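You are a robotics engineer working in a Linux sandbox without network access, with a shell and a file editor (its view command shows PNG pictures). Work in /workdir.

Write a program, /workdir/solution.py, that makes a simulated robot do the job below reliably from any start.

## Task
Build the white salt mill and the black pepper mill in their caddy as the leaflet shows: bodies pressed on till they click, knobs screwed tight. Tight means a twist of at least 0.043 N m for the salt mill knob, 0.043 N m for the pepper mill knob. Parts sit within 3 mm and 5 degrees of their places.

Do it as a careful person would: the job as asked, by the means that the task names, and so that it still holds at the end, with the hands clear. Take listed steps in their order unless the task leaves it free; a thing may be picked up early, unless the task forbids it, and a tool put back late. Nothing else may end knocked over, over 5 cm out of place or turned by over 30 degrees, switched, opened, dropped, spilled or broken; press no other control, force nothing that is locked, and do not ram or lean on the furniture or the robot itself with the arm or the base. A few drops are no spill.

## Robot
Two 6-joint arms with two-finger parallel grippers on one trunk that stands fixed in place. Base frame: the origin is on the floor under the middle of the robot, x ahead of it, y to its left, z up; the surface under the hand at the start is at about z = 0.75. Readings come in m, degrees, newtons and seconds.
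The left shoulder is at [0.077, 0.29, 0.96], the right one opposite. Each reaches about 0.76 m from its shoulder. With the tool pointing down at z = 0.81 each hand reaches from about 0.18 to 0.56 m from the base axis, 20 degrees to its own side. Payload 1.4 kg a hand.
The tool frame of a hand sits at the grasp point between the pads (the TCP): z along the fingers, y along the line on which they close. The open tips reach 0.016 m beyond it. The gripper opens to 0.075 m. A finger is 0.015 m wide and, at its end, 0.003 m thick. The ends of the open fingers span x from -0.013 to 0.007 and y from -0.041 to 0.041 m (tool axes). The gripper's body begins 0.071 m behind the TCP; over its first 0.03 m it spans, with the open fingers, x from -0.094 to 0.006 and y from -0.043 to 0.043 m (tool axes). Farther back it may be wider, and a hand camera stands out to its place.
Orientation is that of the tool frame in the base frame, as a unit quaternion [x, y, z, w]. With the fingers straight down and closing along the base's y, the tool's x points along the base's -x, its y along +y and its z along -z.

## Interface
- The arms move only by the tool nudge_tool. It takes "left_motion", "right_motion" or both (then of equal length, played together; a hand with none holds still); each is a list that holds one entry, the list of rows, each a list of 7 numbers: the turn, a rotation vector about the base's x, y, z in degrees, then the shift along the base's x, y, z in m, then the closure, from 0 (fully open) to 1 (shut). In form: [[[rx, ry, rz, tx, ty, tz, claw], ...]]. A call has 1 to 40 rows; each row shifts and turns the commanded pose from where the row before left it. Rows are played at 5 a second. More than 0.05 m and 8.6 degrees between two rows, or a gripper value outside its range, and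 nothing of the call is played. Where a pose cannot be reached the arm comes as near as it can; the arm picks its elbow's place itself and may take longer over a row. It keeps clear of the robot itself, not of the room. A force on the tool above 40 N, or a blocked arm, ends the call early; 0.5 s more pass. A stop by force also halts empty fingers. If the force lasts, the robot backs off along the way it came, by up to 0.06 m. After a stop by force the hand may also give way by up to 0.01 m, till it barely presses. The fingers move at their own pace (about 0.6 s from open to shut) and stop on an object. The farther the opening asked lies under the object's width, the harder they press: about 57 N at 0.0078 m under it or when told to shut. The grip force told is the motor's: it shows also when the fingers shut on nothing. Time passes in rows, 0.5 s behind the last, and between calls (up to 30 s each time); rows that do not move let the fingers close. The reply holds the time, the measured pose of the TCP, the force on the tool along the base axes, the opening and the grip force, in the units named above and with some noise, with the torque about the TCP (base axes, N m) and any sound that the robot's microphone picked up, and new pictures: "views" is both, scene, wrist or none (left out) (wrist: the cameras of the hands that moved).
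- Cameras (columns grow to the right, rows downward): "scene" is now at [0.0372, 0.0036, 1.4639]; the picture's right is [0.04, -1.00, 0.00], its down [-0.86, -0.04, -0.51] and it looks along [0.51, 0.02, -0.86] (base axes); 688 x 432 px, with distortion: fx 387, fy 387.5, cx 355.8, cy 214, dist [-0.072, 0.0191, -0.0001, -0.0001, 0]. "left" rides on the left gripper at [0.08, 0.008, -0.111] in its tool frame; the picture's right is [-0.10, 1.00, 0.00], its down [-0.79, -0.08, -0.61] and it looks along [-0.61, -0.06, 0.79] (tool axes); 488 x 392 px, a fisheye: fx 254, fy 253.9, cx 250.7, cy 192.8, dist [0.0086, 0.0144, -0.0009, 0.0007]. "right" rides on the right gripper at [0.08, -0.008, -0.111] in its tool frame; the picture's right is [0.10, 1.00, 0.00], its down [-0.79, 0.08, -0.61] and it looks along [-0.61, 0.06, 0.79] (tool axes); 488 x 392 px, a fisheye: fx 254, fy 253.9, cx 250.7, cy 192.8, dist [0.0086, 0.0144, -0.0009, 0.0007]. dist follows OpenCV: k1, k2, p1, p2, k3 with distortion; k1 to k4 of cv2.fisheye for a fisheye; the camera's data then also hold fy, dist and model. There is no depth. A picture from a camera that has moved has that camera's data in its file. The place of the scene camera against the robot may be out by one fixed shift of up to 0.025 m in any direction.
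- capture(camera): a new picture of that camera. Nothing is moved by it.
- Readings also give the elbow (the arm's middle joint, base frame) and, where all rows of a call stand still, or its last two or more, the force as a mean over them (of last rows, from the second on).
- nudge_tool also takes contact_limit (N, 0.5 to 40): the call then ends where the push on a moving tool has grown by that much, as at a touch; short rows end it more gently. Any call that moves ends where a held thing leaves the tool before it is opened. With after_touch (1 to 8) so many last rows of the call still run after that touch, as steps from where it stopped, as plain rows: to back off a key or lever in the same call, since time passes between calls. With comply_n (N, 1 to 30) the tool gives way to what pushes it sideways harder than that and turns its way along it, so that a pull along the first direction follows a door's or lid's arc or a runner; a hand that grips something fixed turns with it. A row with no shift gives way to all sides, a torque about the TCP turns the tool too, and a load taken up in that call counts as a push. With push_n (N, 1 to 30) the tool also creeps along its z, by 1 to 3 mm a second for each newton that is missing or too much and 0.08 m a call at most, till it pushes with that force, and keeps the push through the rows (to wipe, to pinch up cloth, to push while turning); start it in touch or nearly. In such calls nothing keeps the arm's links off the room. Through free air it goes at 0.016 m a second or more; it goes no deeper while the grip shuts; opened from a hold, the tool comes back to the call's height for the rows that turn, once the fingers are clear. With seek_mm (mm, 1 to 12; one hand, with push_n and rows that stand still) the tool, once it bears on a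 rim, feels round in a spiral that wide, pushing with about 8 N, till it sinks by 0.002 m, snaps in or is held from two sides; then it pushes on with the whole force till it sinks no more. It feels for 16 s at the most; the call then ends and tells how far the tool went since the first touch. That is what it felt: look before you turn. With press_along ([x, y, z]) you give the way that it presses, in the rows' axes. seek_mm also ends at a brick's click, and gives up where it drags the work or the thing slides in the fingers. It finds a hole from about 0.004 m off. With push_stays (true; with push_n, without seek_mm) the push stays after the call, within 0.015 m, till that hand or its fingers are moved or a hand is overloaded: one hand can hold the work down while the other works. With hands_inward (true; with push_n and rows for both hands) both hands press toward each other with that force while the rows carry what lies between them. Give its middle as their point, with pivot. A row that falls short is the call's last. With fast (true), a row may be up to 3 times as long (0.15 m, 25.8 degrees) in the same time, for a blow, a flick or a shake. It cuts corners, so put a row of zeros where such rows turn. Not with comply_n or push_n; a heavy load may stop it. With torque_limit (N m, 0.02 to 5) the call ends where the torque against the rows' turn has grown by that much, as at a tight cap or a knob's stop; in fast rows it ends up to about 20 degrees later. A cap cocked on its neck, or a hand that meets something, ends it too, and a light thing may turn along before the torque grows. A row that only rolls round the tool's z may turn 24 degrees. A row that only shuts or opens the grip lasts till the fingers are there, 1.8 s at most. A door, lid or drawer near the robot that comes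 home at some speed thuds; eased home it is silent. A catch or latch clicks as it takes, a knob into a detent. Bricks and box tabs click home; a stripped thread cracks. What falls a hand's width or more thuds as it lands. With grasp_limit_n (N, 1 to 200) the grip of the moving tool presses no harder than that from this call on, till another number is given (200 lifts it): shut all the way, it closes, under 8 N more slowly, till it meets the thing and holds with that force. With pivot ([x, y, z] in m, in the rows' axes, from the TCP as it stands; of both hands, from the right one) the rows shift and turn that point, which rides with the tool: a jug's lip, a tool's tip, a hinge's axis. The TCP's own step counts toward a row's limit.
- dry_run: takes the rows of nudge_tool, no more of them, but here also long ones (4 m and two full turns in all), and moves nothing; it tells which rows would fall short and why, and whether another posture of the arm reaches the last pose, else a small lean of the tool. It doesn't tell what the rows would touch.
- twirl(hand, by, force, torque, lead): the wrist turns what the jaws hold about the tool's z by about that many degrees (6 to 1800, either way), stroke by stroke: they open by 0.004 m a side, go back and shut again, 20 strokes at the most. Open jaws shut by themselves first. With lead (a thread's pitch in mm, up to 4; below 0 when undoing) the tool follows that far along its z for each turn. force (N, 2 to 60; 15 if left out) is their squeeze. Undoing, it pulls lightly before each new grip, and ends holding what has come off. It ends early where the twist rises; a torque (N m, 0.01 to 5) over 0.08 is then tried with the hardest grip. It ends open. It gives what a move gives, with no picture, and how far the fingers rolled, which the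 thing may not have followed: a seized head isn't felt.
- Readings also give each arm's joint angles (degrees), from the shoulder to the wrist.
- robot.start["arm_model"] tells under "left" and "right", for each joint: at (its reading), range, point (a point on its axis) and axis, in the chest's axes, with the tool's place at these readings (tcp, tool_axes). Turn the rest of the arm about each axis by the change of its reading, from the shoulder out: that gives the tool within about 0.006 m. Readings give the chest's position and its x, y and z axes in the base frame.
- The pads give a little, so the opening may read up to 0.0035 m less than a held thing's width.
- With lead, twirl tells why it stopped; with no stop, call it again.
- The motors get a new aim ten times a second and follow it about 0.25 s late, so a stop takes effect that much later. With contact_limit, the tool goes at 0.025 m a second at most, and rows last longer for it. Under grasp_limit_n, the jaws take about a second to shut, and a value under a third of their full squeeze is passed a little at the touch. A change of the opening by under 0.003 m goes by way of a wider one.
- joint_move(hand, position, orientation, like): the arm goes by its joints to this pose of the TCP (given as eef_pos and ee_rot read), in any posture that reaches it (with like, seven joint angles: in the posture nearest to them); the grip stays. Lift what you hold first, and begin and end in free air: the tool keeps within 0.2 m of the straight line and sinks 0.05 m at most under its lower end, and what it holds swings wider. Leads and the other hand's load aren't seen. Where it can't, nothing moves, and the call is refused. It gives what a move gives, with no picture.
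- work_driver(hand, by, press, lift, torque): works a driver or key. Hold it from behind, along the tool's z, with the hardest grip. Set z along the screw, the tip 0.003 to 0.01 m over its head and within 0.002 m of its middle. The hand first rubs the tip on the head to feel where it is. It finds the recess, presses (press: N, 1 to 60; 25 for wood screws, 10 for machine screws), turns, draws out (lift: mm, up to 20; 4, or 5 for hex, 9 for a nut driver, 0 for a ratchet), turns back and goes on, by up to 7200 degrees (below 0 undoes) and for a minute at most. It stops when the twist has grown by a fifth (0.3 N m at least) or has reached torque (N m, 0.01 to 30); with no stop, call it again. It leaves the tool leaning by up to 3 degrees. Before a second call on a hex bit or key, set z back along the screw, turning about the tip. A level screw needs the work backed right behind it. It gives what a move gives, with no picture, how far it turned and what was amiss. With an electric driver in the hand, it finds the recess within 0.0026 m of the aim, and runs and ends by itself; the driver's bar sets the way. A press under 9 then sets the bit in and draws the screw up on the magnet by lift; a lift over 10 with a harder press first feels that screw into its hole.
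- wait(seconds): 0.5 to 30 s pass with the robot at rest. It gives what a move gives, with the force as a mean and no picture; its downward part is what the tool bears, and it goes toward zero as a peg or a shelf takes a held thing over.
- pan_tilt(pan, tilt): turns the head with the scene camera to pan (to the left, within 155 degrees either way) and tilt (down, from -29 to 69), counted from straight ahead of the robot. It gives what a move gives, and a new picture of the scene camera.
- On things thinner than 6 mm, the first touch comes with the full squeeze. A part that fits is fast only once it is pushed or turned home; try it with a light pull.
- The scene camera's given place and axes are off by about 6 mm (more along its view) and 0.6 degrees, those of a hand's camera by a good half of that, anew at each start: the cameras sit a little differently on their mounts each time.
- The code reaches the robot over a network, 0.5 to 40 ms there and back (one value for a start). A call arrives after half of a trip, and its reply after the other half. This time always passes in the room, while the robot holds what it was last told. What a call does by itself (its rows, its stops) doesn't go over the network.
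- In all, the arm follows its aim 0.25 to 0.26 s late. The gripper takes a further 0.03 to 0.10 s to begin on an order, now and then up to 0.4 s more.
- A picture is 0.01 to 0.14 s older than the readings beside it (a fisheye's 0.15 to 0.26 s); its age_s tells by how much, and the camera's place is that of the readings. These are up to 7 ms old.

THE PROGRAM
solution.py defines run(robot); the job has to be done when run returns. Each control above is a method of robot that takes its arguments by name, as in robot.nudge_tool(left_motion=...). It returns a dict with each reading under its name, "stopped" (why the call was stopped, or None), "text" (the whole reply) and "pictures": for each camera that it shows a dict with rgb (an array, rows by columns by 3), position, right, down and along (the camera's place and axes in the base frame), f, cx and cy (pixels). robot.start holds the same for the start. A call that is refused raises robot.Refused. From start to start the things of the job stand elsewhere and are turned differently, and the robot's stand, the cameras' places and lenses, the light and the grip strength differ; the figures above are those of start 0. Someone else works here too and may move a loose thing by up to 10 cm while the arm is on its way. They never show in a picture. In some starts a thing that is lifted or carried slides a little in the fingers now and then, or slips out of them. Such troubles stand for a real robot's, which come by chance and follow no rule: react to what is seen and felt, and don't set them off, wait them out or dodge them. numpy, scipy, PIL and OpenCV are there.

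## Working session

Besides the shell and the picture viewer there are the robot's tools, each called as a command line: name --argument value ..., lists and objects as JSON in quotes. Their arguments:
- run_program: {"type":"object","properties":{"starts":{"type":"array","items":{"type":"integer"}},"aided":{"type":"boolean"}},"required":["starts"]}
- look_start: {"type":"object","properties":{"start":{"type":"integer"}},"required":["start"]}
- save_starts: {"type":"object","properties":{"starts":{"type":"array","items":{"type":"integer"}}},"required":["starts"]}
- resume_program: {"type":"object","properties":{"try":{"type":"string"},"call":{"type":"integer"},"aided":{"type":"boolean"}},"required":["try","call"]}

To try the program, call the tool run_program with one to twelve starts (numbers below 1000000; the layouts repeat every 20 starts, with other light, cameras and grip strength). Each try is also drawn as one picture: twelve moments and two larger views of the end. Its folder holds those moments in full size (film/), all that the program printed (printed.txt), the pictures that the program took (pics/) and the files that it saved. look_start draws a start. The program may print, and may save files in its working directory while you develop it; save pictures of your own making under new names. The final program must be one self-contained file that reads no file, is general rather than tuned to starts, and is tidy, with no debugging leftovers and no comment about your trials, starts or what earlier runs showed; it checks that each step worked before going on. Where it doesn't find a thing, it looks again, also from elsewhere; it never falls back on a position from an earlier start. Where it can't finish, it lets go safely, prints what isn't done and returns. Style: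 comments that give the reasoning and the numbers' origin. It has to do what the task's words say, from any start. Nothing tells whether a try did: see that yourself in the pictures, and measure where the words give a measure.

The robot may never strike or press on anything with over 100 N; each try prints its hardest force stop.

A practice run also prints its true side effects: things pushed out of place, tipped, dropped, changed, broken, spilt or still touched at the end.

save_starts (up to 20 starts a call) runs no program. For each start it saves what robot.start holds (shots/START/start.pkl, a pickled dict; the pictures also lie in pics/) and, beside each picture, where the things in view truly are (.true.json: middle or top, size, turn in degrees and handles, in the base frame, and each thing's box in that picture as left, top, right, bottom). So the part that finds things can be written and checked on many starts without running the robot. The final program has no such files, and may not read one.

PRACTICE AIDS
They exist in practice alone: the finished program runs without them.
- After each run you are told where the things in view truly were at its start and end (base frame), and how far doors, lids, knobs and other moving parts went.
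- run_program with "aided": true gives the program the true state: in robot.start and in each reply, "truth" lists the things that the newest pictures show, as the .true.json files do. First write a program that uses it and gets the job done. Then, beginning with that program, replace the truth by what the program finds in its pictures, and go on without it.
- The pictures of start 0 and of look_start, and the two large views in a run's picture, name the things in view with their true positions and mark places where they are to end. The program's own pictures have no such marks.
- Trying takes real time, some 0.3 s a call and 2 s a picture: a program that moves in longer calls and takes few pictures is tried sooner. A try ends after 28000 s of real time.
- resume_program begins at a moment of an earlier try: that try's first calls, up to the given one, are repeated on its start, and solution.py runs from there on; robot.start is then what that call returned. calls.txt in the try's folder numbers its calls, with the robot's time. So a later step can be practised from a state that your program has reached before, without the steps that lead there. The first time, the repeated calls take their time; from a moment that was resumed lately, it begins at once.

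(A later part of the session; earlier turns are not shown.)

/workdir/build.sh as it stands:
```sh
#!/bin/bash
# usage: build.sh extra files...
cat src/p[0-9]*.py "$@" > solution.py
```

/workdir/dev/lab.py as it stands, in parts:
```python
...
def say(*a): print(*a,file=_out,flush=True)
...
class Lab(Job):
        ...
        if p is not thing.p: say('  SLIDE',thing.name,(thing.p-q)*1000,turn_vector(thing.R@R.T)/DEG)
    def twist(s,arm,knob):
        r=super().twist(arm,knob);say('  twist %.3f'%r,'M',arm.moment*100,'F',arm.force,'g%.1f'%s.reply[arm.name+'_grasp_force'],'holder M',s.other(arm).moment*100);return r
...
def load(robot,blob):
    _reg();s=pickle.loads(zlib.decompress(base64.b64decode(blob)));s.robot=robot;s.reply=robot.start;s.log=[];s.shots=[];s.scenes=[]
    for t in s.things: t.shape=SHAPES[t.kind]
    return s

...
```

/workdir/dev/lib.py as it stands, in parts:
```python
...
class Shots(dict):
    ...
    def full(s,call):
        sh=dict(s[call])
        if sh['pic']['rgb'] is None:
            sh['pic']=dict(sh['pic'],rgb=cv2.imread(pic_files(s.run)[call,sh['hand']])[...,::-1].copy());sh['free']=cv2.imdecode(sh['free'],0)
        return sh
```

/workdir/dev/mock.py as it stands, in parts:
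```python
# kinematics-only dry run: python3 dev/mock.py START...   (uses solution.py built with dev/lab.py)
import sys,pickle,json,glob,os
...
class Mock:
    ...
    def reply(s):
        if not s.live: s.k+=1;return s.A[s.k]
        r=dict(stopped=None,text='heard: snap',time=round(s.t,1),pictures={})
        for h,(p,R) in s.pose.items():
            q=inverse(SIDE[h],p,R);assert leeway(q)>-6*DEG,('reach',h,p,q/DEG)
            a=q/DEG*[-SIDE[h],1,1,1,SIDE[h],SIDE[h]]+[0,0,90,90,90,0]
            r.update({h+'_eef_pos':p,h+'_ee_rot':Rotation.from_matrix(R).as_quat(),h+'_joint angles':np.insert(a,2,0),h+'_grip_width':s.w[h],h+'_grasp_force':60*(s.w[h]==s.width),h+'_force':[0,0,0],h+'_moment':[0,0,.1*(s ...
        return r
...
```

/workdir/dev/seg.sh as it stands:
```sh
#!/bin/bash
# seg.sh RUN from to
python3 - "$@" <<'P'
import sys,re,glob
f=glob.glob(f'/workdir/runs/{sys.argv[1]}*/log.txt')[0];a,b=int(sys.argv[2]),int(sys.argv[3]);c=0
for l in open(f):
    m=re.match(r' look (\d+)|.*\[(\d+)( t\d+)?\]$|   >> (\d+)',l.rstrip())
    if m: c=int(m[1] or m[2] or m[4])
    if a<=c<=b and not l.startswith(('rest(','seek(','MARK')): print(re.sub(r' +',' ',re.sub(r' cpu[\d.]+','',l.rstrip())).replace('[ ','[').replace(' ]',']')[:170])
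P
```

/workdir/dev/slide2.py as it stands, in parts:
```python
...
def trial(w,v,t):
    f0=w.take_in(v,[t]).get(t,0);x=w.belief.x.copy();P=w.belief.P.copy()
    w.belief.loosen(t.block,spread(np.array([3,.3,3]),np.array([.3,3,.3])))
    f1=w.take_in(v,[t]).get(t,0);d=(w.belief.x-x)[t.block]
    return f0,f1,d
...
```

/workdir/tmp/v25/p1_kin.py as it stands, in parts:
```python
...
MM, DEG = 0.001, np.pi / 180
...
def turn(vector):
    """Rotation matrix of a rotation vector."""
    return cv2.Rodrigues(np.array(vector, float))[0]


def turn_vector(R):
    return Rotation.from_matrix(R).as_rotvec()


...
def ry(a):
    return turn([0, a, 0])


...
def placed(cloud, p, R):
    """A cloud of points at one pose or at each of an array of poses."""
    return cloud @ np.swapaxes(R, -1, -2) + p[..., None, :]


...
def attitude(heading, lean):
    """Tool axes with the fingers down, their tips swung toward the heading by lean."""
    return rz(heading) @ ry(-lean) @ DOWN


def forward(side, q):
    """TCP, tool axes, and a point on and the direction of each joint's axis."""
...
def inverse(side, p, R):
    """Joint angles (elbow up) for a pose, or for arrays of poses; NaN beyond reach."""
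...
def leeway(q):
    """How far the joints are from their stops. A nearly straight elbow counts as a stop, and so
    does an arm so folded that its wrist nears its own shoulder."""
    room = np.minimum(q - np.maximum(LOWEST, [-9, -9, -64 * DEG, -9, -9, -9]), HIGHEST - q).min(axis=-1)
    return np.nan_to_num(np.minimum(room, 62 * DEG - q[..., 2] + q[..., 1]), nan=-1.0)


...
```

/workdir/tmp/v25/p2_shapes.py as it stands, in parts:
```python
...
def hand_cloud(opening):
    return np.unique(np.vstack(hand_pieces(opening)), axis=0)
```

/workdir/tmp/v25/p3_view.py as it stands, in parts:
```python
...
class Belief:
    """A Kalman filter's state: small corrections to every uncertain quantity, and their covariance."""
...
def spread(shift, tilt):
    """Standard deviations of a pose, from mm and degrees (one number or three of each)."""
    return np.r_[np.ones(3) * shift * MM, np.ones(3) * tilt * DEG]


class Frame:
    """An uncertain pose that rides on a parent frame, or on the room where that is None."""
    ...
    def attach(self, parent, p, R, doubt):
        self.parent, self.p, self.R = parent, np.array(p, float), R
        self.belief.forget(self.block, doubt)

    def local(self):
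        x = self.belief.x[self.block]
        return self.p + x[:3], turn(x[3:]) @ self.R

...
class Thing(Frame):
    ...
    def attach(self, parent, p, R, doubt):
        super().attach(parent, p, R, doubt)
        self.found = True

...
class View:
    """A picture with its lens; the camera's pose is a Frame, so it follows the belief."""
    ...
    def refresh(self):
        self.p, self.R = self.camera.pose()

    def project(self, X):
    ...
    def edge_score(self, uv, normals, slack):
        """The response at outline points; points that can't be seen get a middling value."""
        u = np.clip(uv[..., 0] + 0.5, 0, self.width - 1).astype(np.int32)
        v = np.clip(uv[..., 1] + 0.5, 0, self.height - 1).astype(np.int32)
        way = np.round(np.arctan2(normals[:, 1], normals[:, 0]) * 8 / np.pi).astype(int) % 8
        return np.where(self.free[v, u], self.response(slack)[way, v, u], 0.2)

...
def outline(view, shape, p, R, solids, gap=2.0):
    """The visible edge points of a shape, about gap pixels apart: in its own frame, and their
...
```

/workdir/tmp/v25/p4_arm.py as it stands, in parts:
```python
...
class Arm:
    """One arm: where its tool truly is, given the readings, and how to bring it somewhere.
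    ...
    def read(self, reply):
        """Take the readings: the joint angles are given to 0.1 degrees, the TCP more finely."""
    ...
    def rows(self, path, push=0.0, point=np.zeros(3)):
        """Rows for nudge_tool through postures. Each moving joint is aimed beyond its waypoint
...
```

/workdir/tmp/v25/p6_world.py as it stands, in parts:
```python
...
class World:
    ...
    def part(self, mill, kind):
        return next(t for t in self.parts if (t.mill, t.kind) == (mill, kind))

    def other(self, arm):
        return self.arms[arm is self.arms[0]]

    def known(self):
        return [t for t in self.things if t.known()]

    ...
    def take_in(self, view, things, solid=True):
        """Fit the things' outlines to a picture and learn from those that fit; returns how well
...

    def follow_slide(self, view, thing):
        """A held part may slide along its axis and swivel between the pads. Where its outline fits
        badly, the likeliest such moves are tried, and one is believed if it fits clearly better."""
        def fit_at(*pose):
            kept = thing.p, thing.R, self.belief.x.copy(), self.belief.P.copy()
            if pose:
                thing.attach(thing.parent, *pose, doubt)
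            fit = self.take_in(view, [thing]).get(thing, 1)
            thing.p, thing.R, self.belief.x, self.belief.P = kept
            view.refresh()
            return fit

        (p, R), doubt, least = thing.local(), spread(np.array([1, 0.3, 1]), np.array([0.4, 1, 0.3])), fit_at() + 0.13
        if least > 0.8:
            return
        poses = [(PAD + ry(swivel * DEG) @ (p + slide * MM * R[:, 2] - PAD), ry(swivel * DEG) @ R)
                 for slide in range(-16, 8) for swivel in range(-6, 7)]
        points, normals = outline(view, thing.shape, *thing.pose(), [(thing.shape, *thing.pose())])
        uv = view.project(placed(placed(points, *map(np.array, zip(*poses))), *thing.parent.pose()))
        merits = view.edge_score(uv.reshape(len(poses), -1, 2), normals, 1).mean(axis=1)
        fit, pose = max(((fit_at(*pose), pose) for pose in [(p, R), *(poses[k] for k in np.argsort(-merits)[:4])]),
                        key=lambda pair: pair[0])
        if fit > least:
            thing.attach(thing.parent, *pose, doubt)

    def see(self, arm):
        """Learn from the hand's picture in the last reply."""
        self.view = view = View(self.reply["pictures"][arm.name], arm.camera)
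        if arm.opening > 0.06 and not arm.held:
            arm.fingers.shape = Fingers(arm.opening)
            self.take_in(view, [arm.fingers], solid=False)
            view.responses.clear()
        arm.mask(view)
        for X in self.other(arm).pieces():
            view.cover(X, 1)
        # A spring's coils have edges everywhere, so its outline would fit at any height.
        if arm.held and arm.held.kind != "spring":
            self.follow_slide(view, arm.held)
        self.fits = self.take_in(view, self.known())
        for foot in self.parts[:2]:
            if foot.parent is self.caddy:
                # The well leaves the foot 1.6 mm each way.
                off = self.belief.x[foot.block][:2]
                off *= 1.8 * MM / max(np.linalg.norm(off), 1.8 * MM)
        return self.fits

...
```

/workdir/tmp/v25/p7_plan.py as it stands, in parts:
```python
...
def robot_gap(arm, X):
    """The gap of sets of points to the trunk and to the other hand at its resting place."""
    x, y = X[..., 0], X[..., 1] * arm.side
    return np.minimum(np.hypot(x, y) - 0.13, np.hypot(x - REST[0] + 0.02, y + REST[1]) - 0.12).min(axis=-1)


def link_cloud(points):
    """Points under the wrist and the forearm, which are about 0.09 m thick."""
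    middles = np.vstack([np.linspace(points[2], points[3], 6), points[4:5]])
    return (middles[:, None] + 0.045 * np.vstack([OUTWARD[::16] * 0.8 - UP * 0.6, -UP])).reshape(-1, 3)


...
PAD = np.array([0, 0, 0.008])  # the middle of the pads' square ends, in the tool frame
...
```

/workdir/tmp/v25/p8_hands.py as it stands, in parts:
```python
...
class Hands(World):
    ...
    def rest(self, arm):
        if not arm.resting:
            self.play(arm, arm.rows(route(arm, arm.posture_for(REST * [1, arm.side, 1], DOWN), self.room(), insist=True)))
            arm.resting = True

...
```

```bash
cd /workdir && dev/seg.sh 025_start153 0 60 | cut -c1-190; cat dev/lib.py
```

```text
overview() [2 t4]
 found caddy [530. 154.1 750.]
 found holder [636.4 25.8 750.]
 found pepper body [611.6 -185.1 750.]
 found salt body [341.1 124.9 750.]
 found pepper foot [666.8 175.6 750.]
 found salt foot [427. 385.9 750.]
 found pepper head [522.7 1. 750.]
 found salt head [661.3 296.8 750.]
 found salt ring [331.3 252.5 750.]
 found pepper ring [530.3 -167.4 750.]
 found pepper knob [417.6 -80. 750.]
 found salt knob [426.4 37.6 750.]
 found salt spring [591.1 277. 750.]
 audit [] missing ['pepper spring']
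 look 4 l [-8. 6.1 0.2] [1.2 2. 0.8] lag0.2 w75.0
 audit [] missing ['pepper spring']
 look 5 l [1. 1.3 -0.6] [-0.1 -0.2 -0.] lag-0.0 w75.0 phe:36
 found pepper spring [522.4 -329.9 750.]
 audit [] missing []
 look 6 l [-0. -0.8 -0.6] [0. -0. -0.2] lag0.7 w75.0 phe:37
 audit [] missing []
 look 7 l [0.7 0.1 0.] [-0.4 0. -0.1] lag0.1 w75.0 phe:39
 audit [] missing []
 look 9 r [1.4 1.1 2.1] [-0.5 -3. -4.] lag0.6 w75.0 phe:37
 audit [] missing []
 look 10 r [-2. 4.4 -1.9] [-0.7 -0.5 -0.2] lag0.4 w75.0 pfo:38 phe:25
 audit ['pepper head'] missing []
 look 11 r [-1.6 2.5 -1.] [0. 0.3 0.] lag0.0 w75.0 pfo:24 phe:33
 found pepper head [523.5 -11.9 750.]
 audit ['pepper foot', 'pepper head'] missing []
 look 12 r [0.3 -0.2 -0.2] [-0.1 0. 0.] lag0.2 w75.0 pfo:30
 audit ['pepper foot'] missing []
fit(salt foot) [12 t58]
fetch(salt foot) [12 t58]
take(left salt foot) [12 t58]
surround left salt foot lean 5 yaw 15 [12]
 look 14 l [0.4 -0.7 -0.3] [-0.1 -0. -0.1] lag0.5 w75.0 sfo:84 | salt foot err [-6.5 5.7 0.5] tilt 0/0.0
 look 15 l [0.4 0.4 0.2] [-0. -0.1 0.1] lag0.2 w75.0 sfo:82 | salt foot err [-6.5 5.7 0.5] tilt 0/0.0
 steer 3 [-1.5 -0.2 0.5] [-0.1 0.1 0.6]
 look 20 l [-0.4 1. -0.7] [0.2 0.1 0.1] lag0.3 w50.6 sfo:82 | salt foot err [-7.1 5.4 0.4] tilt 0/0.2 inhand [-6.2 -7.1 14.2]
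carry(left) [20 t76]
 look 21 l [0.6 -0.1 1.5] [-0.1 -0.2 -0.] lag0.6 w50.6 sfo:82 pfo:39 phe:29 | salt foot err [-3.2 6.5 -0.5] tilt 0/0.3 inhand [-5.6 -5.5 13.3]
enter(left) [21 t80]
 look 22 l [-1. -1.1 -0.5] [-0.1 0.2 -0.1] lag0.1 w50.6 sfo:81 pfo:39 phe:24 | salt foot err [-4.5 6.3 -0.5] tilt 1/0.8 inhand [-6.8 -5. 13.3]
 steer 4 [-2.9 0.9 -2.7] [0.4 0.5 0.2]
nod(left) [26 t87]
 SLIDE salt foot [0.5 0. -0.] [-0. 2. -0.]
 look 27 l [0.8 0.1 1.2] [0.1 -0.2 -0.] lag0.1 w50.6 sfo:83 phe:26 | salt foot err [-3.1 5.9 -0.4] tilt 3/2.8 inhand [-5.5 -4.9 13.4]
feel(left) [27 t89]
 SLIDE salt foot [0. 0. 0.] [0. 0. 0.]
 look 28 l [0.4 0.2 -0.9] [-0.1 -0. 0.1] lag0.1 w50.6 sfo:82 phe:27 | salt foot err [-3.1 5.7 -0.9] tilt 3/2.4 inhand [-5.8 -4.7 13.3]
leave(left) [28 t94]
let_go(left) [28 t94]
 look 30 l [-0.5 -0.2 -0.2] [-0. 0.1 -0.1] lag0.1 w62.7 sfo:81 pfo:38 phe:25 | salt foot err [-3.4 5.9 -0.1] tilt 0/0.0
 done fit cpu 9
fit(pepper foot) [30 t99]
fetch(pepper foot) [30 t99]
take(left pepper foot) [30 t99]
surround left pepper foot lean 35 yaw -15 [30]
 look 31 l [0.3 -0.7 0.] [-0.1 -0.1 -0.] lag0.2 w73.7 pfo:26 | pepper foot err [131.8 179.3 0.5] tilt 0/0.0
 audit ['pepper foot'] missing ['pepper foot']
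SETBACK 31 Trying to fit the pepper foot: something near the pepper foot has been moved.
withdraw() [31 t103]
let_go(left) [31 t103]
 look 33 l [-4.7 -2.7 -3.9] [0.1 1.1 -0.6] lag0.3 w73.7 she:19
overview() [34 t113]
 found pepper foot [660.8 172.7 750.]
 found pepper head [520.6 0. 750.]
 audit ['caddy', 'holder', 'salt ring', 'pepper ring', 'salt spring', 'pepper spring', 'salt body', 'pepper body', 'salt head', 'pepper head', 'salt knob', 'pepper knob']
fit(pepper foot) [35 t114]
fetch(pepper foot) [35 t114]
take(left pepper foot) [35 t114]
surround left pepper foot lean 35 yaw -8 [35]
 look 36 l [1.6 -0.8 1.3] [-0.2 -0.4 -0.] lag0.5 w73.7 pfo:34 | pepper foot err [137.9 176.6 0.5] tilt 0/0.0
 audit ['pepper foot'] missing ['pepper foot']
SETBACK 36 Trying to fit the pepper foot: something near the pepper foot has been moved.
withdraw() [36 t120]
let_go(left) [36 t120]
 look 38 l [-4.4 -0. -5.8] [0.4 1.2 -0.1] lag0.9 w73.7
overview() [39 t129]
 found pepper foot [662.8 173.7 750.]
 audit ['caddy', 'holder', 'salt ring', 'pepper ring', 'salt spring', 'pepper spring', 'salt body', 'pepper body', 'salt head', 'pepper head', 'salt knob', 'pepper knob']
fit(pepper foot) [40 t130]
fetch(pepper foot) [40 t130]
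take(left pepper foot) [40 t130]
surround left pepper foot lean 35 yaw 0 [40]
 look 41 l [1.8 -0.6 1.8] [-0.2 -0.5 -0.1] lag0.2 w73.7 pfo:40 | pepper foot err [139.4 176.9 0.5] tilt 0/0.0
 look 42 l [0.3 -1.1 0.8] [-0. -0.1 -0.1] lag0.2 w73.7 pfo:30 | pepper foot err [139.4 176.9 0.5] tilt 0/0.0
 audit ['pepper foot'] missing []
 steer 1 [1.2 -0.1 -1.2] [0. -0. -0.]
SETBACK 44 Trying to fit the pepper foot: the fingers didn't close on the pepper foot.
withdraw() [44 t143]
let_go(left) [44 t143]
 look 47 l [-0.3 -0.8 1.8] [-0. -0.1 -0.] lag1.4 w63.4 pfo:28 | pepper foot err [139.5 176.9 0.5] tilt 0/0.0
overview() [48 t153]
 audit ['caddy', 'holder', 'pepper foot', 'salt ring', 'pepper ring', 'salt spring', 'pepper spring', 'salt body', 'pepper body', 'salt head', 'pepper head', 'salt knob',
fit(pepper foot) [49 t154]
fetch(pepper foot) [49 t154]
take(left pepper foot) [49 t154]
surround left pepper foot lean 40 yaw 15 [49]
 look 50 l [1.4 -1. 1.1] [-0.1 -0.4 -0.1] lag0.4 w74.3 pfo:31 | pepper foot err [139.5 176.8 0.5] tilt 0/0.0
 audit ['pepper foot'] missing ['pepper foot']
SETBACK 50 Trying to fit the pepper foot: something near the pepper foot has been moved.
withdraw() [50 t160]
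let_go(left) [50 t160]
 look 52 l [-0. -0.9 0.5] [0. -0.1 -0.1] lag1.1 w74.3
overview() [53 t170]
 found pepper foot [662.7 173.7 750.]
 audit ['caddy', 'holder', 'salt ring', 'pepper ring', 'salt spring', 'pepper spring', 'salt body', 'pepper body', 'salt head', 'pepper head', 'salt knob', 'pepper knob']
fit(pepper foot) [54 t171]
fetch(pepper foot) [54 t171]
take(left pepper foot) [54 t171]
surround left pepper foot lean 35 yaw 0 [54]
 look 56 l [0.7 0.1 0.8] [-0.1 -0.2 -0.] lag1.5 w74.3 pfo:40 | pepper foot err [140.7 176.5 0.5] tilt 0/0.0
 look 57 l [0.3 -0.5 0.5] [-0. -0.1 -0.] lag0.2 w74.3 pfo:26 | pepper foot err [140.7 176.5 0.5] tilt 0/0.0
 audit ['pepper foot'] missing []
 steer 3 [0.3 0.5 -1.3] [-0.4 0.1 0.3]
SETBACK 61 Trying to fit the pepper foot: the fingers didn't close on the pepper foot.
# loads the sources into this namespace, with dev helpers
import glob,pickle,time,sys,os
for _f in sorted(glob.glob('/workdir/src/p[0-9]*.py')): exec(compile(open(_f).read(),_f,'exec'))
np.set_printoptions(precision=2,suppress=True,linewidth=200)
def draw(view,things,solids,scale=2,mask=True):
    im=cv2.resize(view.rgb[...,::-1],None,fx=scale,fy=scale,interpolation=cv2.INTER_CUBIC)
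    for t in things:
        p,R=t.pose()
        for q in view.project(outline(view,t.shape,p,R,solids,gap=max(.5,4/scale))[0]@R.T+p):
            x,y=np.round((q+.5)*scale-.5).astype(int);im[y,x]=(0,255,0)
    if mask:
        m=cv2.resize(view.free,None,fx=scale,fy=scale,interpolation=cv2.INTER_NEAREST);im[cv2.morphologyEx(m,cv2.MORPH_GRADIENT,np.ones((2,2)))>0]=(255,0,255)
    return im
def grid(ims,c):
    ims=list(ims)+[ims[0]*0]*(-len(ims)%c)
    return np.vstack([np.hstack(ims[i:i+c]) for i in range(0,len(ims),c)])
class Fixed:
    def __init__(s,p,R,kind=None): s.pp=(p,R);s.shape=SHAPES.get(kind)
    def pose(s): return s.pp
def shot_view(sh):
    v=View(sh['pic'],Fixed(*sh['cam']));v.free=sh['free'];return v
def shot_things(sh): return {n:Fixed(*p,n.split()[-1]) for n,p in sh['things'].items()}
def shot_image(sh,scale=2,overlay=True):
    v=shot_view(sh);T=shot_things(sh).values()
    im=draw(v,T if overlay else [],[(t.shape,*t.pose()) for t in T],scale,mask=overlay);cv2.putText(im,str(sh['call']),(10,30),0,1,(0,255,255),2);return im
@lru_cache(40)
def pic_files(run):
    L=pickle.load(open(run+'/log.pkl','rb'));out={}
    for h in SIDE:
        files=sorted(glob.glob(f'{run}/pics/*_{h}.png'),key=lambda f:int(os.path.basename(f).split('_')[0]))[1:]
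        calls=[k for k,r in enumerate(L) if k and r['args'].get('views')=='wrist' and h+'_motion' in r['args']]
        assert len(files)==len(calls),(len(files),len(calls))
        out.update({(k,h):f for k,f in zip(calls,files)})
    return out
class Shots(dict):
    def __init__(s,run):
        s.run=glob.glob(f'/workdir/runs/{run}*')[0];s.update({sh['call']:sh for sh in pickle.load(open(s.run+'/shots.pkl','rb'))})
    def full(s,call):
        sh=dict(s[call])
        if sh['pic']['rgb'] is None:
            sh['pic']=dict(sh['pic'],rgb=cv2.imread(pic_files(s.run)[call,sh['hand']])[...,::-1].copy());sh['free']=cv2.imdecode(sh['free'],0)
        return sh
```

```bash
cd /workdir && cat > dev/twin.py <<'E'
exec(open('/workdir/dev/lib.py').read())
class W(World):
    def __init__(s): s.belief=Belief();s.rng=np.random.default_rng(0)
def fit(sh,kind,mill,p):
    w=W();cam=Frame(w.belief,None,*sh['cam']);v=View(sh['pic'],cam);v.free=sh['free']
    t=Thing(w.belief,kind,mill);t.attach(None,p,np.eye(3),spread(np.array([5,5,1]),0))
    return w.take_in(v,[t]).get(t,np.nan)
for run in sys.argv[1:]:
  for d in sorted(glob.glob(f'/workdir/runs/{run}*')):
    S=Shots(d.split('/')[-1]);out=[]
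    for c,sh in S.items():
        if c>(60 if '153' in d else 400): break
        for n,s in sh['sup'].items():
            if n.split()[-1] in('foot','head') and n!=sh['held'] and n in sh['things'] and abs(sh['things'][n][0][2]-.75)<.002 and s<.5:
                mill,kind=n.split();f=S.full(c);p=sh['things'][n][0]
                a,b=fit(f,kind,mill,p),fit(f,'head' if kind=='foot' else 'foot',mill,p)
                if '153' in d or b>a-.03: out.append('%d %s%s %d %.0f>%.0f'%(c,mill[0],kind[0],s*100,a*100,b*100))
    print(d[-3:],'; '.join(out),flush=True)
E
export OMP_NUM_THREADS=1; (python3 dev/twin.py 025 > tmp/t1.txt 2>&1 &  python3 dev/twin.py 024 > tmp/t2.txt 2>&1; wait); cat tmp/t1.txt tmp/t2.txt | cut -c1-900
```

```text
140 
141 
142 
143 
144 
145 
146 
147 
149 14 sf 14 26>34
153 5 pf 45 48>87; 5 ph 36 77>86; 6 pf 42 43>80; 6 ph 37 55>80; 7 ph 39 58>90; 9 ph 37 69>70; 10 pf 38 49>87; 10 ph 25 71>91; 11 pf 24 nan>nan; 11 ph 33 55>70; 12 pf 30 49>85; 15 pf 49 61>91; 21 pf 39 39>77; 21 ph 29 56>89; 22 pf 39 44>81; 22 ph 24 55>88; 27 pf 40 41>79; 27 ph 26 54>87; 28 pf 41 47>78; 28 ph 27 43>85; 30 pf 38 38>82; 30 ph 25 60>88; 31 pf 26 47>76; 33 sh 19 83>26; 36 pf 34 46>73; 41 pf 40 36>76; 42 pf 30 44>67; 47 pf 28 34>75; 50 pf 31 42>78; 56 pf 40 44>78; 57 pf 26 42>70
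155 14 sf 5 11>14; 101 ph 48 39>44
156 
128 
129 
130 
131 
132 
133 14 sf 8 15>16
134 
135 
136 221 ph 18 26>30; 229 ph 4 5>4
137 
138 
139 
```

```bash
cd /workdir && python3 - <<'E'
import re
s=open('src/p6_world.py').read()
a=s.index('    def follow_slide(');b=s.index('    def see(')
s=s[:a]+'''    def trial(self, view, thing, *pose):
        """How well a thing's outline would fit a picture from where it is, or from another pose
        (given as for attach). The belief stays as it was."""
        kept = thing.parent, thing.p, thing.R, thing.found, self.belief.x.copy(), self.belief.P.copy()
        if pose:
            thing.attach(*pose)
        fit = self.take_in(view, [thing]).get(thing, 0.0)
        thing.parent, thing.p, thing.R, thing.found, self.belief.x, self.belief.P = kept
        view.refresh()
        return fit

    def follow_slide(self, view, thing):
        """A held part may slide along its axis and swivel between the pads. Where its outline fits
        badly, the likeliest such moves are tried, and one is believed if it fits clearly better."""
        (p, R), arm, present = thing.local(), thing.parent, self.trial(view, thing)
        if not 0 < present < 0.67:
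            return
        poses = [(PAD + ry(swivel * DEG) @ (p + slide * MM * R[:, 2] - PAD), ry(swivel * DEG) @ R)
                 for slide in range(-16, 8) for swivel in range(-6, 7)]
        points, normals = outline(view, thing.shape, *thing.pose(), [(thing.shape, *thing.pose())])
        uv = view.project(placed(placed(points, *map(np.array, zip(*poses))), *arm.pose()))
        merits = view.edge_score(uv.reshape(len(poses), -1, 2), normals, 1).mean(axis=1)
        doubt = spread(np.array([1, 0.3, 1]), np.array([0.4, 1, 0.3]))
        fit, pose = max(((self.trial(view, thing, arm, *pose, doubt), pose)
                         for pose in [(p, R), *(poses[k] for k in np.argsort(-merits)[:4])]), key=lambda pair: pair[0])
        if fit > present + 0.13:
            thing.attach(arm, *pose, doubt)

    def tell_apart(self, view, thing):
        """From afar a foot and a head look alike. Where the outline of the other fits clearly
        better in a hand's picture, the two have been mistaken for each other."""
        twin = self.part(thing.mill, "head" if thing.kind == "foot" else "foot")
        here, there = ((None, t.pose()[0], np.eye(3), spread(np.array([5, 5, 0]), 0)) for t in (thing, twin))
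        if not (twin.found and twin.parent) and self.trial(view, twin, *here) > max(0.6, self.trial(view, thing, *here) + 0.12):
            thing.attach(*there)
            thing.found = twin.found
            twin.attach(*here)

'''+s[b:]
s=s.replace('''        self.fits = self.take_in(view, self.known())
''','''        self.fits = self.take_in(view, self.known())
        for thing, fit in self.fits.items():
            if thing.kind in ("foot", "head") and thing.parent is None and thing.found and fit < 0.5:
                self.tell_apart(view, thing)
''')
open('src/p6_world.py','w').write(s)
s=open('dev/lab.py').read()
s=s.replace("    def twist(s,arm,knob):","""    def tell_apart(s,view,thing):
        p=thing.p;super().tell_apart(view,thing)
        if p is not thing.p: say('  SWAP',thing.name)
    def twist(s,arm,knob):""")
open('dev/lab.py','w').write(s)
E
grep -n "SETBACK\|>>\|surround right pepper ring\|surround right salt ring\|found.*ring" runs/025_start143/log.txt | cut -c1-420 | head -40
```

```text
12:  found salt ring [599.7 192.1 750. ]
13:  found pepper ring [ 384.7 -249.6  750. ]
16:  found salt spring [587.2  95.  750. ]
17:  found pepper spring [ 498.2 -152.4  750. ]
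179:surround right salt ring lean -35 yaw 98 [93]
186:SETBACK 96 Trying to fit the salt ring: something near the salt ring has been moved.
192:  found salt ring [257.1  24.7 750. ]
198:surround right salt ring lean -35 yaw 128 [100]
201:   >> 101 None ["right hand out of reach, approached as far as the arm can: row 29 (row 29: the arm would meet the robot's body; short by 0.007 m and 2.0 degrees)"]
202:SETBACK 101 Trying to fit the salt ring: a pose was out of reach.
213:surround right salt ring lean -35 yaw 128 [107]
216:   >> 108 None ["right hand out of reach, approached as far as the arm can: row 29 (row 29: the arm would meet the robot's body; short by 0.007 m and 2.0 degrees)"]
217:SETBACK 108 Trying to fit the salt ring: a pose was out of reach.
228:surround right salt ring lean -35 yaw 128 [114]
231:   >> 115 None ["right hand out of reach, approached as far as the arm can: row 29 (row 29: the arm would meet the robot's body; short by 0.007 m and 2.0 degrees)"]
232:SETBACK 115 Trying to fit the salt ring: a pose was out of reach.
243:surround right salt ring lean -25 yaw 112 [121]
246:   >> 122 None ["right hand out of reach, approached as far as the arm can: row 29 (row 29: the arm would meet the robot's body; short by 0.008 m and 2.0 degrees)"]
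247:SETBACK 122 Trying to fit the salt ring: a pose was out of reach.
258:surround right salt ring lean -25 yaw 105 [128]
287:surround right pepper ring lean -25 yaw -105 [151]
387:   >> 222 None ['heard: snap']
423:   >> 244 None ['heard: snap']
```

```bash
cd /workdir && cat > dev/b143.py <<'E'
exec(open('/workdir/dev/lib.py').read())
L=pickle.load(open('runs/025_start143/log.pkl','rb'))
b=Belief()
for c in (101,122,129):
    r0,r=L[c-1],L[c];a=Arm(b,'right',r0);rows=r['args']['right_motion'][0]
    p,R=a.read_pose
    print(c,len(rows),r['right_joint angles'])
    for k,row in enumerate(rows):
        p=p+row[3:6];R=turn(np.array(row[:3])*DEG)@R
        q=inverse(-1,p,R)
        if np.isnan(q).any(): continue
        P,A,pts,_=forward(-1,q);X=placed(hand_cloud(.059),P,A);d=np.hypot(X[:,0],X[:,1]);i=d.argmin()
        if k>18: print('  ',k+1,(q/DEG).round(),'tcp',p*1000,'near',X[i]*1000,'tool',hand_cloud(.059)[i]*1000,'wrist',pts[3]*1000,pts[4]*1000)
E
python3 dev/b143.py
```

```text
101 34 [69.9, 55.3, 0.0, 69.6, 76.0, 113.5, -44.0]
   20 [ 53.  45. -17. -13. -19.  37.] tcp [340.9 -61.1 877.4] near [279.64   2.18 923.62] tool [-40.75  52.5  -74.  ] wrist [ 332.47   59.28 1083.49] [ 321.06   44.24 1011.94]
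   21 [ 56.  47. -17. -14. -20.  38.] tcp [329.8 -44.5 867.5] near [261.27  31.84 904.06] tool [-60.25  52.5  -74.  ] wrist [ 312.53   79.87 1069.96] [301.22  62.85 998.84]
   22 [ 60.  49. -18. -14. -21.  40.] tcp [318.6 -29.9 858.5] near [242.28  49.95 889.  ] tool [-70.   52.5 -74. ] wrist [ 292.78   97.36 1057.57] [281.75  78.53 986.86]
   23 [ 64.  52. -19. -14. -22.  42.] tcp [304.  -13.2 847.5] near [220.09  59.55 875.77] tool [-70.   52.5 -74. ] wrist [ 267.4   116.57 1042.38] [256.93  95.54 972.2 ]
   24 [ 66.  53. -19. -14. -23.  43.] tcp [295.3  -4.4 841.4] near [207.49  64.05 868.53] tool [-70.   52.5 -74. ] wrist [ 252.54  126.25 1033.93] [242.5  104.02 964.07]
   25 [ 67.  54. -20. -14. -24.  43.] tcp [289.8   0.8 837.6] near [199.71  66.52 864.02] tool [-70.   52.5 -74. ] wrist [ 243.19  131.84 1028.66] [233.45 108.87 958.99]
   26 [ 68.  54. -20. -15. -24.  44.] tcp [284.8   5.3 834.3] near [192.78  68.53 860.13] tool [-70.   52.5 -74. ] wrist [ 234.78  136.58 1024.06] [225.32 112.95 954.57]
   27 [ 69.  55. -20. -15. -24.  44.] tcp [279.7   9.7 830.9] near [185.81  70.36 856.15] tool [-70.   52.5 -74. ] wrist [ 226.21  141.08 1019.35] [217.07 116.81 950.05]
   28 [ 71.  56. -20. -15. -25.  45.] tcp [274.5  14.  827.6] near [178.82  72.04 852.29] tool [-70.   52.5 -74. ] wrist [ 217.54  145.38 1014.75] [208.73 120.48 945.62]
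   29 [ 72.  56. -20. -15. -25.  45.] tcp [269.3  18.2 824.2] near [171.92  73.58 848.33] tool [-70.   52.5 -74. ] wrist [ 208.87  149.51 1010.01] [200.41 123.97 941.07]
   30 [ 73.  57. -21. -15. -25.  46.] tcp [263.9  22.2 820.9] near [164.89  74.86 844.49] tool [-70.   52.5 -74. ] wrist [ 199.96  153.3  1005.37] [191.88 127.13 936.63]
   31 [ 74.  58. -21. -15. -26.  47.] tcp [258.4  26.2 817.5] near [157.83  76.07 840.56] tool [-70.   52.5 -74. ] wrist [ 190.92  156.99 1000.63] [183.24 130.19 932.08]
   32 [ 75.  59. -21. -15. -26.  47.] tcp [252.9  30.  814.2] near [150.87  77.05 836.76] tool [-70.   52.5 -74. ] wrist [181.92 160.36 996.  ] [174.66 132.96 927.65]
   33 [ 75.  59. -21. -15. -26.  47.] tcp [252.9  30.  814.2] near [150.87  77.05 836.76] tool [-70.   52.5 -74. ] wrist [181.92 160.36 996.  ] [174.66 132.96 927.65]
   34 [ 75.  59. -21. -15. -26.  47.] tcp [252.9  30.  814.2] near [150.87  77.05 836.76] tool [-70.   52.5 -74. ] wrist [181.92 160.36 996.  ] [174.66 132.96 927.65]
122 31 [68.3, 55.7, 0.0, 66.6, 75.6, 104.1, -38.8]
   20 [ 49.  42. -23. -14. -12.  31.] tcp [358.4 -44.7 904.7] near [298.94 -29.02 971.89] tool [  8.   52.5 -74. ] wrist [ 356.19   36.97 1132.36] [ 351.5    31.64 1058.7 ]
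   21 [ 53.  45. -23. -14. -12.  33.] tcp [339.9 -26.5 885.2] near [280.76 -13.63 953.27] tool [  8.   52.5 -74. ] wrist [ 335.22   65.25 1108.6 ] [ 328.72   56.62 1035.39]
   22 [ 57.  48. -23. -14. -13.  34.] tcp [320.  -10.5 865.9] near [260.99   9.08 932.  ] tool [ -1.75  52.5  -74.  ] wrist [ 311.22   91.01 1084.53] [ 303.4    78.85 1011.96]
   23 [ 61.  51. -23. -14. -14.  36.] tcp [299.3   2.9 847.4] near [237.15  38.01 907.3 ] tool [-21.25  52.5  -74.  ] wrist [ 284.97  113.43 1060.92] [276.39  97.65 989.14]
   24 [ 64.  54. -23. -14. -15.  37.] tcp [284.5  10.8 834.7] near [218.73  52.47 890.66] tool [-31.   52.5 -74. ] wrist [ 265.49  127.14 1044.46] [256.67 108.8  973.31]
   25 [ 66.  55. -23. -15. -15.  38.] tcp [275.9  14.8 827.5] near [208.87  54.95 883.08] tool [-31.   52.5 -74. ] wrist [ 253.9   134.32 1034.99] [245.06 114.5  964.25]
   26 [ 67.  56. -23. -15. -15.  38.] tcp [269.9  17.3 822.5] near [199.38  64.94 873.97] tool [-40.75  52.5  -74.  ] wrist [ 245.75  138.94 1028.4 ] [236.93 118.09 957.95]
   27 [ 68.  56. -23. -15. -15.  38.] tcp [264.2  19.6 817.9] near [192.67  66.08 869.04] tool [-40.75  52.5  -74.  ] wrist [ 237.93  143.15 1022.28] [229.17 121.34 952.12]
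   28 [ 69.  57. -23. -15. -16.  39.] tcp [258.5  21.7 813.4] near [185.98  67.   864.21] tool [-40.75  52.5  -74.  ] wrist [ 230.01  147.09 1016.24] [221.35 124.32 946.37]
   29 [ 70.  58. -23. -15. -16.  39.] tcp [252.8  23.6 808.8] near [175.96  75.85 855.14] tool [-50.5  52.5 -74. ] wrist [ 222.03  150.76 1010.09] [213.5  127.02 940.52]
   30 [ 70.  58. -23. -15. -16.  39.] tcp [252.8  23.6 808.8] near [175.96  75.85 855.14] tool [-50.5  52.5 -74. ] wrist [ 222.03  150.76 1010.09] [213.5  127.02 940.52]
   31 [ 70.  58. -23. -15. -16.  39.] tcp [252.8  23.6 808.8] near [175.96  75.85 855.14] tool [-50.5  52.5 -74. ] wrist [ 222.03  150.76 1010.09] [213.5  127.02 940.52]
129 30 [68.2, 59.7, 0.0, 59.9, 79.8, 102.4, -33.1]
   20 [ 48.  44. -28. -11. -10.  28.] tcp [364.1 -40.2 910.7] near [306.02 -22.17 978.51] tool [  8.   52.5 -74. ] wrist [ 367.27   35.65 1140.97] [ 363.17   31.17 1067.21]
   21 [ 52.  47. -28. -11. -11.  29.] tcp [345.4 -21.8 890.8] near [287.62  -6.07 959.43] tool [  8.   52.5 -74. ] wrist [ 347.66   64.68 1117.04] [ 341.55   56.93 1043.7 ]
   22 [ 56.  50. -28. -11. -11.  30.] tcp [325.2  -5.6 871.2] near [267.79   7.99 940.59] tool [  8.   52.5 -74. ] wrist [ 324.92   91.41 1092.86] [ 317.29   80.13 1020.13]
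   23 [ 60.  53. -28. -11. -12.  32.] tcp [303.8   8.2 851.9] near [246.78  19.83 921.97] tool [  8.   52.5 -74. ] wrist [ 299.31  115.42 1068.46] [290.68 100.43 996.52]
   24 [ 63.  56. -29. -11. -13.  33.] tcp [286.2  17.4 836.8] near [229.52  27.58 907.37] tool [  8.   52.5 -74. ] wrist [ 277.3   132.3  1049.01] [268.25 114.28 977.81]
   25 [ 65.  57. -29. -12. -13.  33.] tcp [275.6  22.1 827.9] near [217.51  40.4  895.18] tool [ -1.75  52.5  -74.  ] wrist [ 263.64  141.35 1037.39] [254.49 121.52 966.68]
   26 [ 66.  58. -29. -12. -13.  34.] tcp [269.2  24.6 822.7] near [210.96  42.32 890.  ] tool [ -1.75  52.5  -74.  ] wrist [ 255.21  146.39 1030.5 ] [246.06 125.47 960.11]
   27 [ 67.  59. -29. -12. -13.  34.] tcp [263.4  26.8 818. ] near [202.97  52.75 881.55] tool [-11.5  52.5 -74. ] wrist [ 247.55  150.81 1024.27] [238.44 128.9  954.17]
   28 [ 68.  60. -29. -12. -14.  34.] tcp [257.6  28.7 813.3] near [196.81  54.03 876.77] tool [-11.5  52.5 -74. ] wrist [ 239.77  154.86 1018.01] [230.73 131.98 948.22]
   29 [ 68.  60. -29. -12. -14.  34.] tcp [257.6  28.7 813.3] near [196.81  54.03 876.77] tool [-11.5  52.5 -74. ] wrist [ 239.77  154.86 1018.01] [230.73 131.98 948.22]
   30 [ 68.  60. -29. -12. -14.  34.] tcp [257.6  28.7 813.3] near [196.81  54.03 876.77] tool [-11.5  52.5 -74. ] wrist [ 239.77  154.86 1018.01] [230.73 131.98 948.22]
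```

```bash
cd /workdir && grep -h "robot's body\|robot itself\|out of reach" runs/0[12]*/log.txt | cut -c1-220 | sort | uniq -c | sort -rn | head -20; grep -l "robot's body" runs/*/log.txt
```

```text
      1 SETBACK 21 Trying to fit the salt foot: a pose was out of reach.
      1 SETBACK 122 Trying to fit the salt ring: a pose was out of reach.
      1 SETBACK 115 Trying to fit the salt ring: a pose was out of reach.
      1 SETBACK 108 Trying to fit the salt ring: a pose was out of reach.
      1 SETBACK 101 Trying to fit the salt ring: a pose was out of reach.
      1    >> 21 None ["left hand out of reach, approached as far as the arm can: row 17 (row 17: the arm would meet the robot's body; short by 0.013 m and 0.0 degrees)"]
      1    >> 122 None ["right hand out of reach, approached as far as the arm can: row 29 (row 29: the arm would meet the robot's body; short by 0.008 m and 2.0 degrees)"]
      1    >> 115 None ["right hand out of reach, approached as far as the arm can: row 29 (row 29: the arm would meet the robot's body; short by 0.007 m and 2.0 degrees)"]
      1    >> 108 None ["right hand out of reach, approached as far as the arm can: row 29 (row 29: the arm would meet the robot's body; short by 0.007 m and 2.0 degrees)"]
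      1    >> 101 None ["right hand out of reach, approached as far as the arm can: row 29 (row 29: the arm would meet the robot's body; short by 0.007 m and 2.0 degrees)"]
runs/024_start138/log.txt
runs/025_start143/log.txt
```

```bash
cd /workdir && cat > dev/exp16.py <<'E'

class Exp(Lab):
    def left_to_do(s): return []
    def build(s):
        for a in s.arms: s.rest(a)
        rng=np.random.default_rng(int(s.reply['left_eef_pos'][0]*1e4));out=[]
        for n in range(260):
            a=s.arms[n%2]
            while 1:
                p=np.array([rng.uniform(.17,.36),rng.uniform(-.3,.3),rng.uniform(.765,.95)]);R=attitude(rng.uniform(-np.pi,np.pi),rng.uniform(-35,60)*DEG)
                q=inverse(a.side,p,R)
                if leeway(q)<0: continue
                X=placed(hand_cloud(.06),p,R);P,A,pts,_=forward(a.side,q);Y=np.vstack([X,link_cloud(pts)])
                if robot_gap(a,Y)>-.01 and (np.hypot(Y[:,0],Y[:,1]).min()<.17 or -q[0]*a.side>55*DEG): break
            # come in from farther out
            mid=q.copy();mid[0]=q[0]+a.side*25*DEG
            path=np.vstack([np.linspace(a.q,mid,9)[1:],np.linspace(mid,q,21)[1:]]);pp,RR=a.aim;rows=[]
            for k in path:
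                P,A=forward(a.side,k)[:2];rows.append([*map(float,turn_vector(A@RR.T)/DEG),*map(float,P-pp),.2]);pp,RR=P,A
            try: t=s.robot.dry_run(**{a.name+'_motion':[rows]})['text']
            except s.robot.Refused as e: t='REFUSED '+str(e)
            out.append((a.name,path,t))
        pickle.dump(out,open('dry.pkl','wb'))
E
./build.sh dev/lab.py dev/exp16.py
```

```text
(no output)
```

run_program --starts '[143,141]' --aided true

```text
start 143: the program ran to its end; ended at 11 s after 262 calls; force stops 0; side effects: none; picture: runs/026_start143/film.png
truly, at the start (base frame, m): mill caddy middle [0.553, -0.242, 0.759], turned -169.0 degrees; salt mill foot middle [0.557, 0.29, 0.759], turned 177.0 degrees; salt grinder shaft middle [0.488, -0.002, 0.819], turned -96.0 degrees; salt grinder ring middle [0.611, 0.176, 0.757], turned 111.0 degrees; mill spring middle [0.598, 0.08, 0.758], turned -75.0 degrees; salt mill head middle [0.372, 0.019, 0.767], turned 129.0 degrees; pepper mill foot middle [0.309, -0.133, 0.759], turned -108.0 degrees; pepper grinder shaft middle [0.482, -0.061, 0.819], turned -96.0 degrees; pepper grinder ring middle [0.395, -0.254, 0.757], turned -99.0 degrees; mill spring middle [0.507, -0.158, 0.758], turned -58.0 degrees; pepper mill head middle [0.407, 0.131, 0.767], turned 76.0 degrees; salt mill body middle [0.392, -0.08, 0.794], turned 176.0 degrees; salt mill knob middle [0.523, 0.161, 0.758], turned -135.0 degrees; pepper mill body middle [0.475, -0.371, 0.794], turned 23.0 degrees; pepper mill knob middle [0.562, -0.332, 0.758], turned -13.0 degrees; shaft holder middle [0.485, -0.032, 0.756], turned -96.0 degrees
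truly, at the end (base frame, m): mill caddy middle [0.553, -0.242, 0.759], turned -169.0 degrees; salt mill foot middle [0.557, 0.29, 0.759], turned 177.0 degrees; salt grinder shaft middle [0.488, -0.002, 0.819], turned -96.0 degrees; salt grinder ring middle [0.611, 0.176, 0.757], turned 111.0 degrees; mill spring middle [0.598, 0.08, 0.758], turned -75.0 degrees; salt mill head middle [0.372, 0.019, 0.767], turned 129.0 degrees; pepper mill foot middle [0.309, -0.133, 0.759], turned -108.0 degrees; pepper grinder shaft middle [0.482, -0.061, 0.819], turned -96.0 degrees; pepper grinder ring middle [0.395, -0.254, 0.757], turned -99.0 degrees; mill spring middle [0.507, -0.158, 0.758], turned -58.0 degrees; pepper mill head middle [0.407, 0.131, 0.767], turned 76.0 degrees; salt mill body middle [0.392, -0.08, 0.794], turned 176.0 degrees; salt mill knob middle [0.523, 0.161, 0.758], turned -135.0 degrees; pepper mill body middle [0.475, -0.371, 0.794], turned 23.0 degrees; pepper mill knob middle [0.562, -0.332, 0.758], turned -13.0 degrees
Both mills are built, and their knobs are tight.

start 141: the program ran to its end; ended at 17 s after 262 calls; force stops 0; side effects: none; picture: runs/026_start141/film.png
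truly, at the start (base frame, m): mill caddy middle [0.34, -0.107, 0.759], turned 167.0 degrees; salt mill foot middle [0.49, -0.027, 0.759], turned -98.0 degrees; salt grinder shaft middle [0.601, -0.163, 0.819], turned -107.0 degrees; salt grinder ring middle [0.37, 0.253, 0.757], turned -171.0 degrees; mill spring middle [0.383, -0.014, 0.758], turned -125.0 degrees; salt mill head middle [0.593, 0.054, 0.767], turned 131.0 degrees; pepper mill foot middle [0.363, -0.42, 0.759], turned -158.0 degrees; pepper grinder shaft middle [0.583, -0.22, 0.819], turned -107.0 degrees; pepper grinder ring middle [0.57, -0.051, 0.757], turned 27.0 degrees; mill spring middle [0.389, -0.212, 0.758], turned -160.0 degrees; pepper mill head middle [0.484, -0.355, 0.767], turned 155.0 degrees; salt mill body middle [0.475, 0.333, 0.794], turned -19.0 degrees; salt mill knob middle [0.66, 0.179, 0.758], turned -106.0 degrees; pepper mill body middle [0.486, -0.267, 0.794], turned -77.0 degrees; pepper mill knob middle [0.56, -0.397, 0.758], turned 15.0 degrees; shaft holder middle [0.592, -0.192, 0.756], turned -107.0 degrees
truly, at the end (base frame, m): mill caddy middle [0.34, -0.107, 0.759], turned 167.0 degrees; salt mill foot middle [0.49, -0.027, 0.759], turned -98.0 degrees; salt grinder shaft middle [0.601, -0.163, 0.819], turned -107.0 degrees; salt grinder ring middle [0.37, 0.253, 0.757], turned -171.0 degrees; mill spring middle [0.383, -0.014, 0.758], turned -125.0 degrees; salt mill head middle [0.593, 0.054, 0.767], turned 131.0 degrees; pepper mill foot middle [0.363, -0.42, 0.759], turned -158.0 degrees; pepper grinder shaft middle [0.583, -0.22, 0.819], turned -107.0 degrees; pepper grinder ring middle [0.57, -0.051, 0.757], turned 27.0 degrees; mill spring middle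 [0.389, -0.212, 0.758], turned -160.0 degrees; pepper mill head middle [0.484, -0.355, 0.767], turned 155.0 degrees; salt mill body middle [0.475, 0.333, 0.794], turned -19.0 degrees; salt mill knob middle [0.66, 0.179, 0.758], turned -106.0 degrees; pepper mill body middle [0.486, -0.267, 0.794], turned -77.0 degrees; pepper mill knob middle [0.56, -0.397, 0.758], turned 15.0 degrees
Both mills are built, and their knobs are tight.
```

```bash
cd /workdir && python3 - <<'E'
import pickle,re,collections
D=pickle.load(open('runs/026_start143/dry.pkl','rb'))+pickle.load(open('runs/026_start141/dry.pkl','rb'))
c=collections.Counter(re.sub(r'[\d.]+','#',t)[:200] for _,_,t in D)
for k,v in c.most_common(14): print(v,repr(k))
print([t for _,_,t in D if 'body' in t][:3])
E
```

```text
419 'every row is in reach'
5 "left hand would fall short: row #, #, #, #, #, #, #, #, #, #, #, #, #, #, #, #, #, #, #, #, # (row #: the arm would meet the robot's body; short by # m and # degrees; no clear posture reaches the last"
5 "left hand would fall short: row #, #, #, # (row #: the arm would meet the robot's body; short by # m and # degrees; no clear posture reaches the last pose from here; it does with the tool turned by [-"
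4 "right hand would fall short: row #, #, #, #, #, #, #, #, #, #, #, #, #, #, #, #, #, #, #, #, # (row #: the arm would meet the robot's body; short by # m and # degrees; no clear posture reaches the las"
4 "right hand would fall short: row #, #, # (row #: the arm would meet the robot's body; short by # m and # degrees; no clear posture reaches the last pose from here; it does with the tool turned by [-#,"
4 "left hand would fall short: row #, #, #, # (row #: the arm would meet the robot's body; short by # m and # degrees; no clear posture reaches the last pose from here)"
3 "left hand would fall short: row # (row #: the arm would meet the robot's body; short by # m and # degrees; no clear posture reaches the last pose from here; it does with the tool turned by [#, #, #] d"
3 "left hand would fall short: row #, #, #, #, #, #, #, #, #, #, # (row #: the arm would meet the robot's body; short by # m and # degrees; no clear posture reaches the last pose from here; it does with "
3 "right hand would fall short: row #, #, # (row #: the arm would meet the robot's body; short by # m and # degrees; no clear posture reaches the last pose from here)"
3 "right hand would fall short: row #, #, #, #, # (row #: the arm would meet the robot's body; short by # m and # degrees; no clear posture reaches the last pose from here)"
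3 "right hand would fall short: row # (row #: the arm would meet the robot's body; short by # m and # degrees; no clear posture reaches the last pose from here; it does with the tool turned by [-#, #, -#"
2 "right hand would fall short: row #, #, #, #, #, # (row #: the arm would meet the robot's body; short by # m and # degrees; no clear posture reaches the last pose from here)"
2 "left hand would fall short: row #, #, #, #, #, # (row #: the arm would meet the robot's body; short by # m and # degrees; no clear posture reaches the last pose from here; it does with the tool turned"
2 "left hand would fall short: row #, #, #, #, # (row #: the arm would meet the robot's body; short by # m and # degrees; no clear posture reaches the last pose from here)"
["right hand would fall short: row 23, 24, 25, 26, 27, 28 (row 23: the arm would meet the robot's body; short by 0.007 m and 1.0 degrees; no clear posture reaches the last pose from here)", "left hand would fall short: row 8, 9, 10, 11, 12, 13, 14, 15, 16, 17, 18, 19, 20, 21, 22, 23, 24, 25, 26, 27, 28 (row 8: the arm would meet the robot's body; short by 0.004 m and 2.0 degrees; no clear posture reaches the last pose from here)", "left hand would fall short: row 26, 27, 28 (row 26: the arm would meet the robot's body; short by 0.007 m and 1.0 degrees; no clear posture reaches the last pose from here; it does with the tool turned by [3.0, 11.0, -9.0] degrees about the base axes)"]
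```

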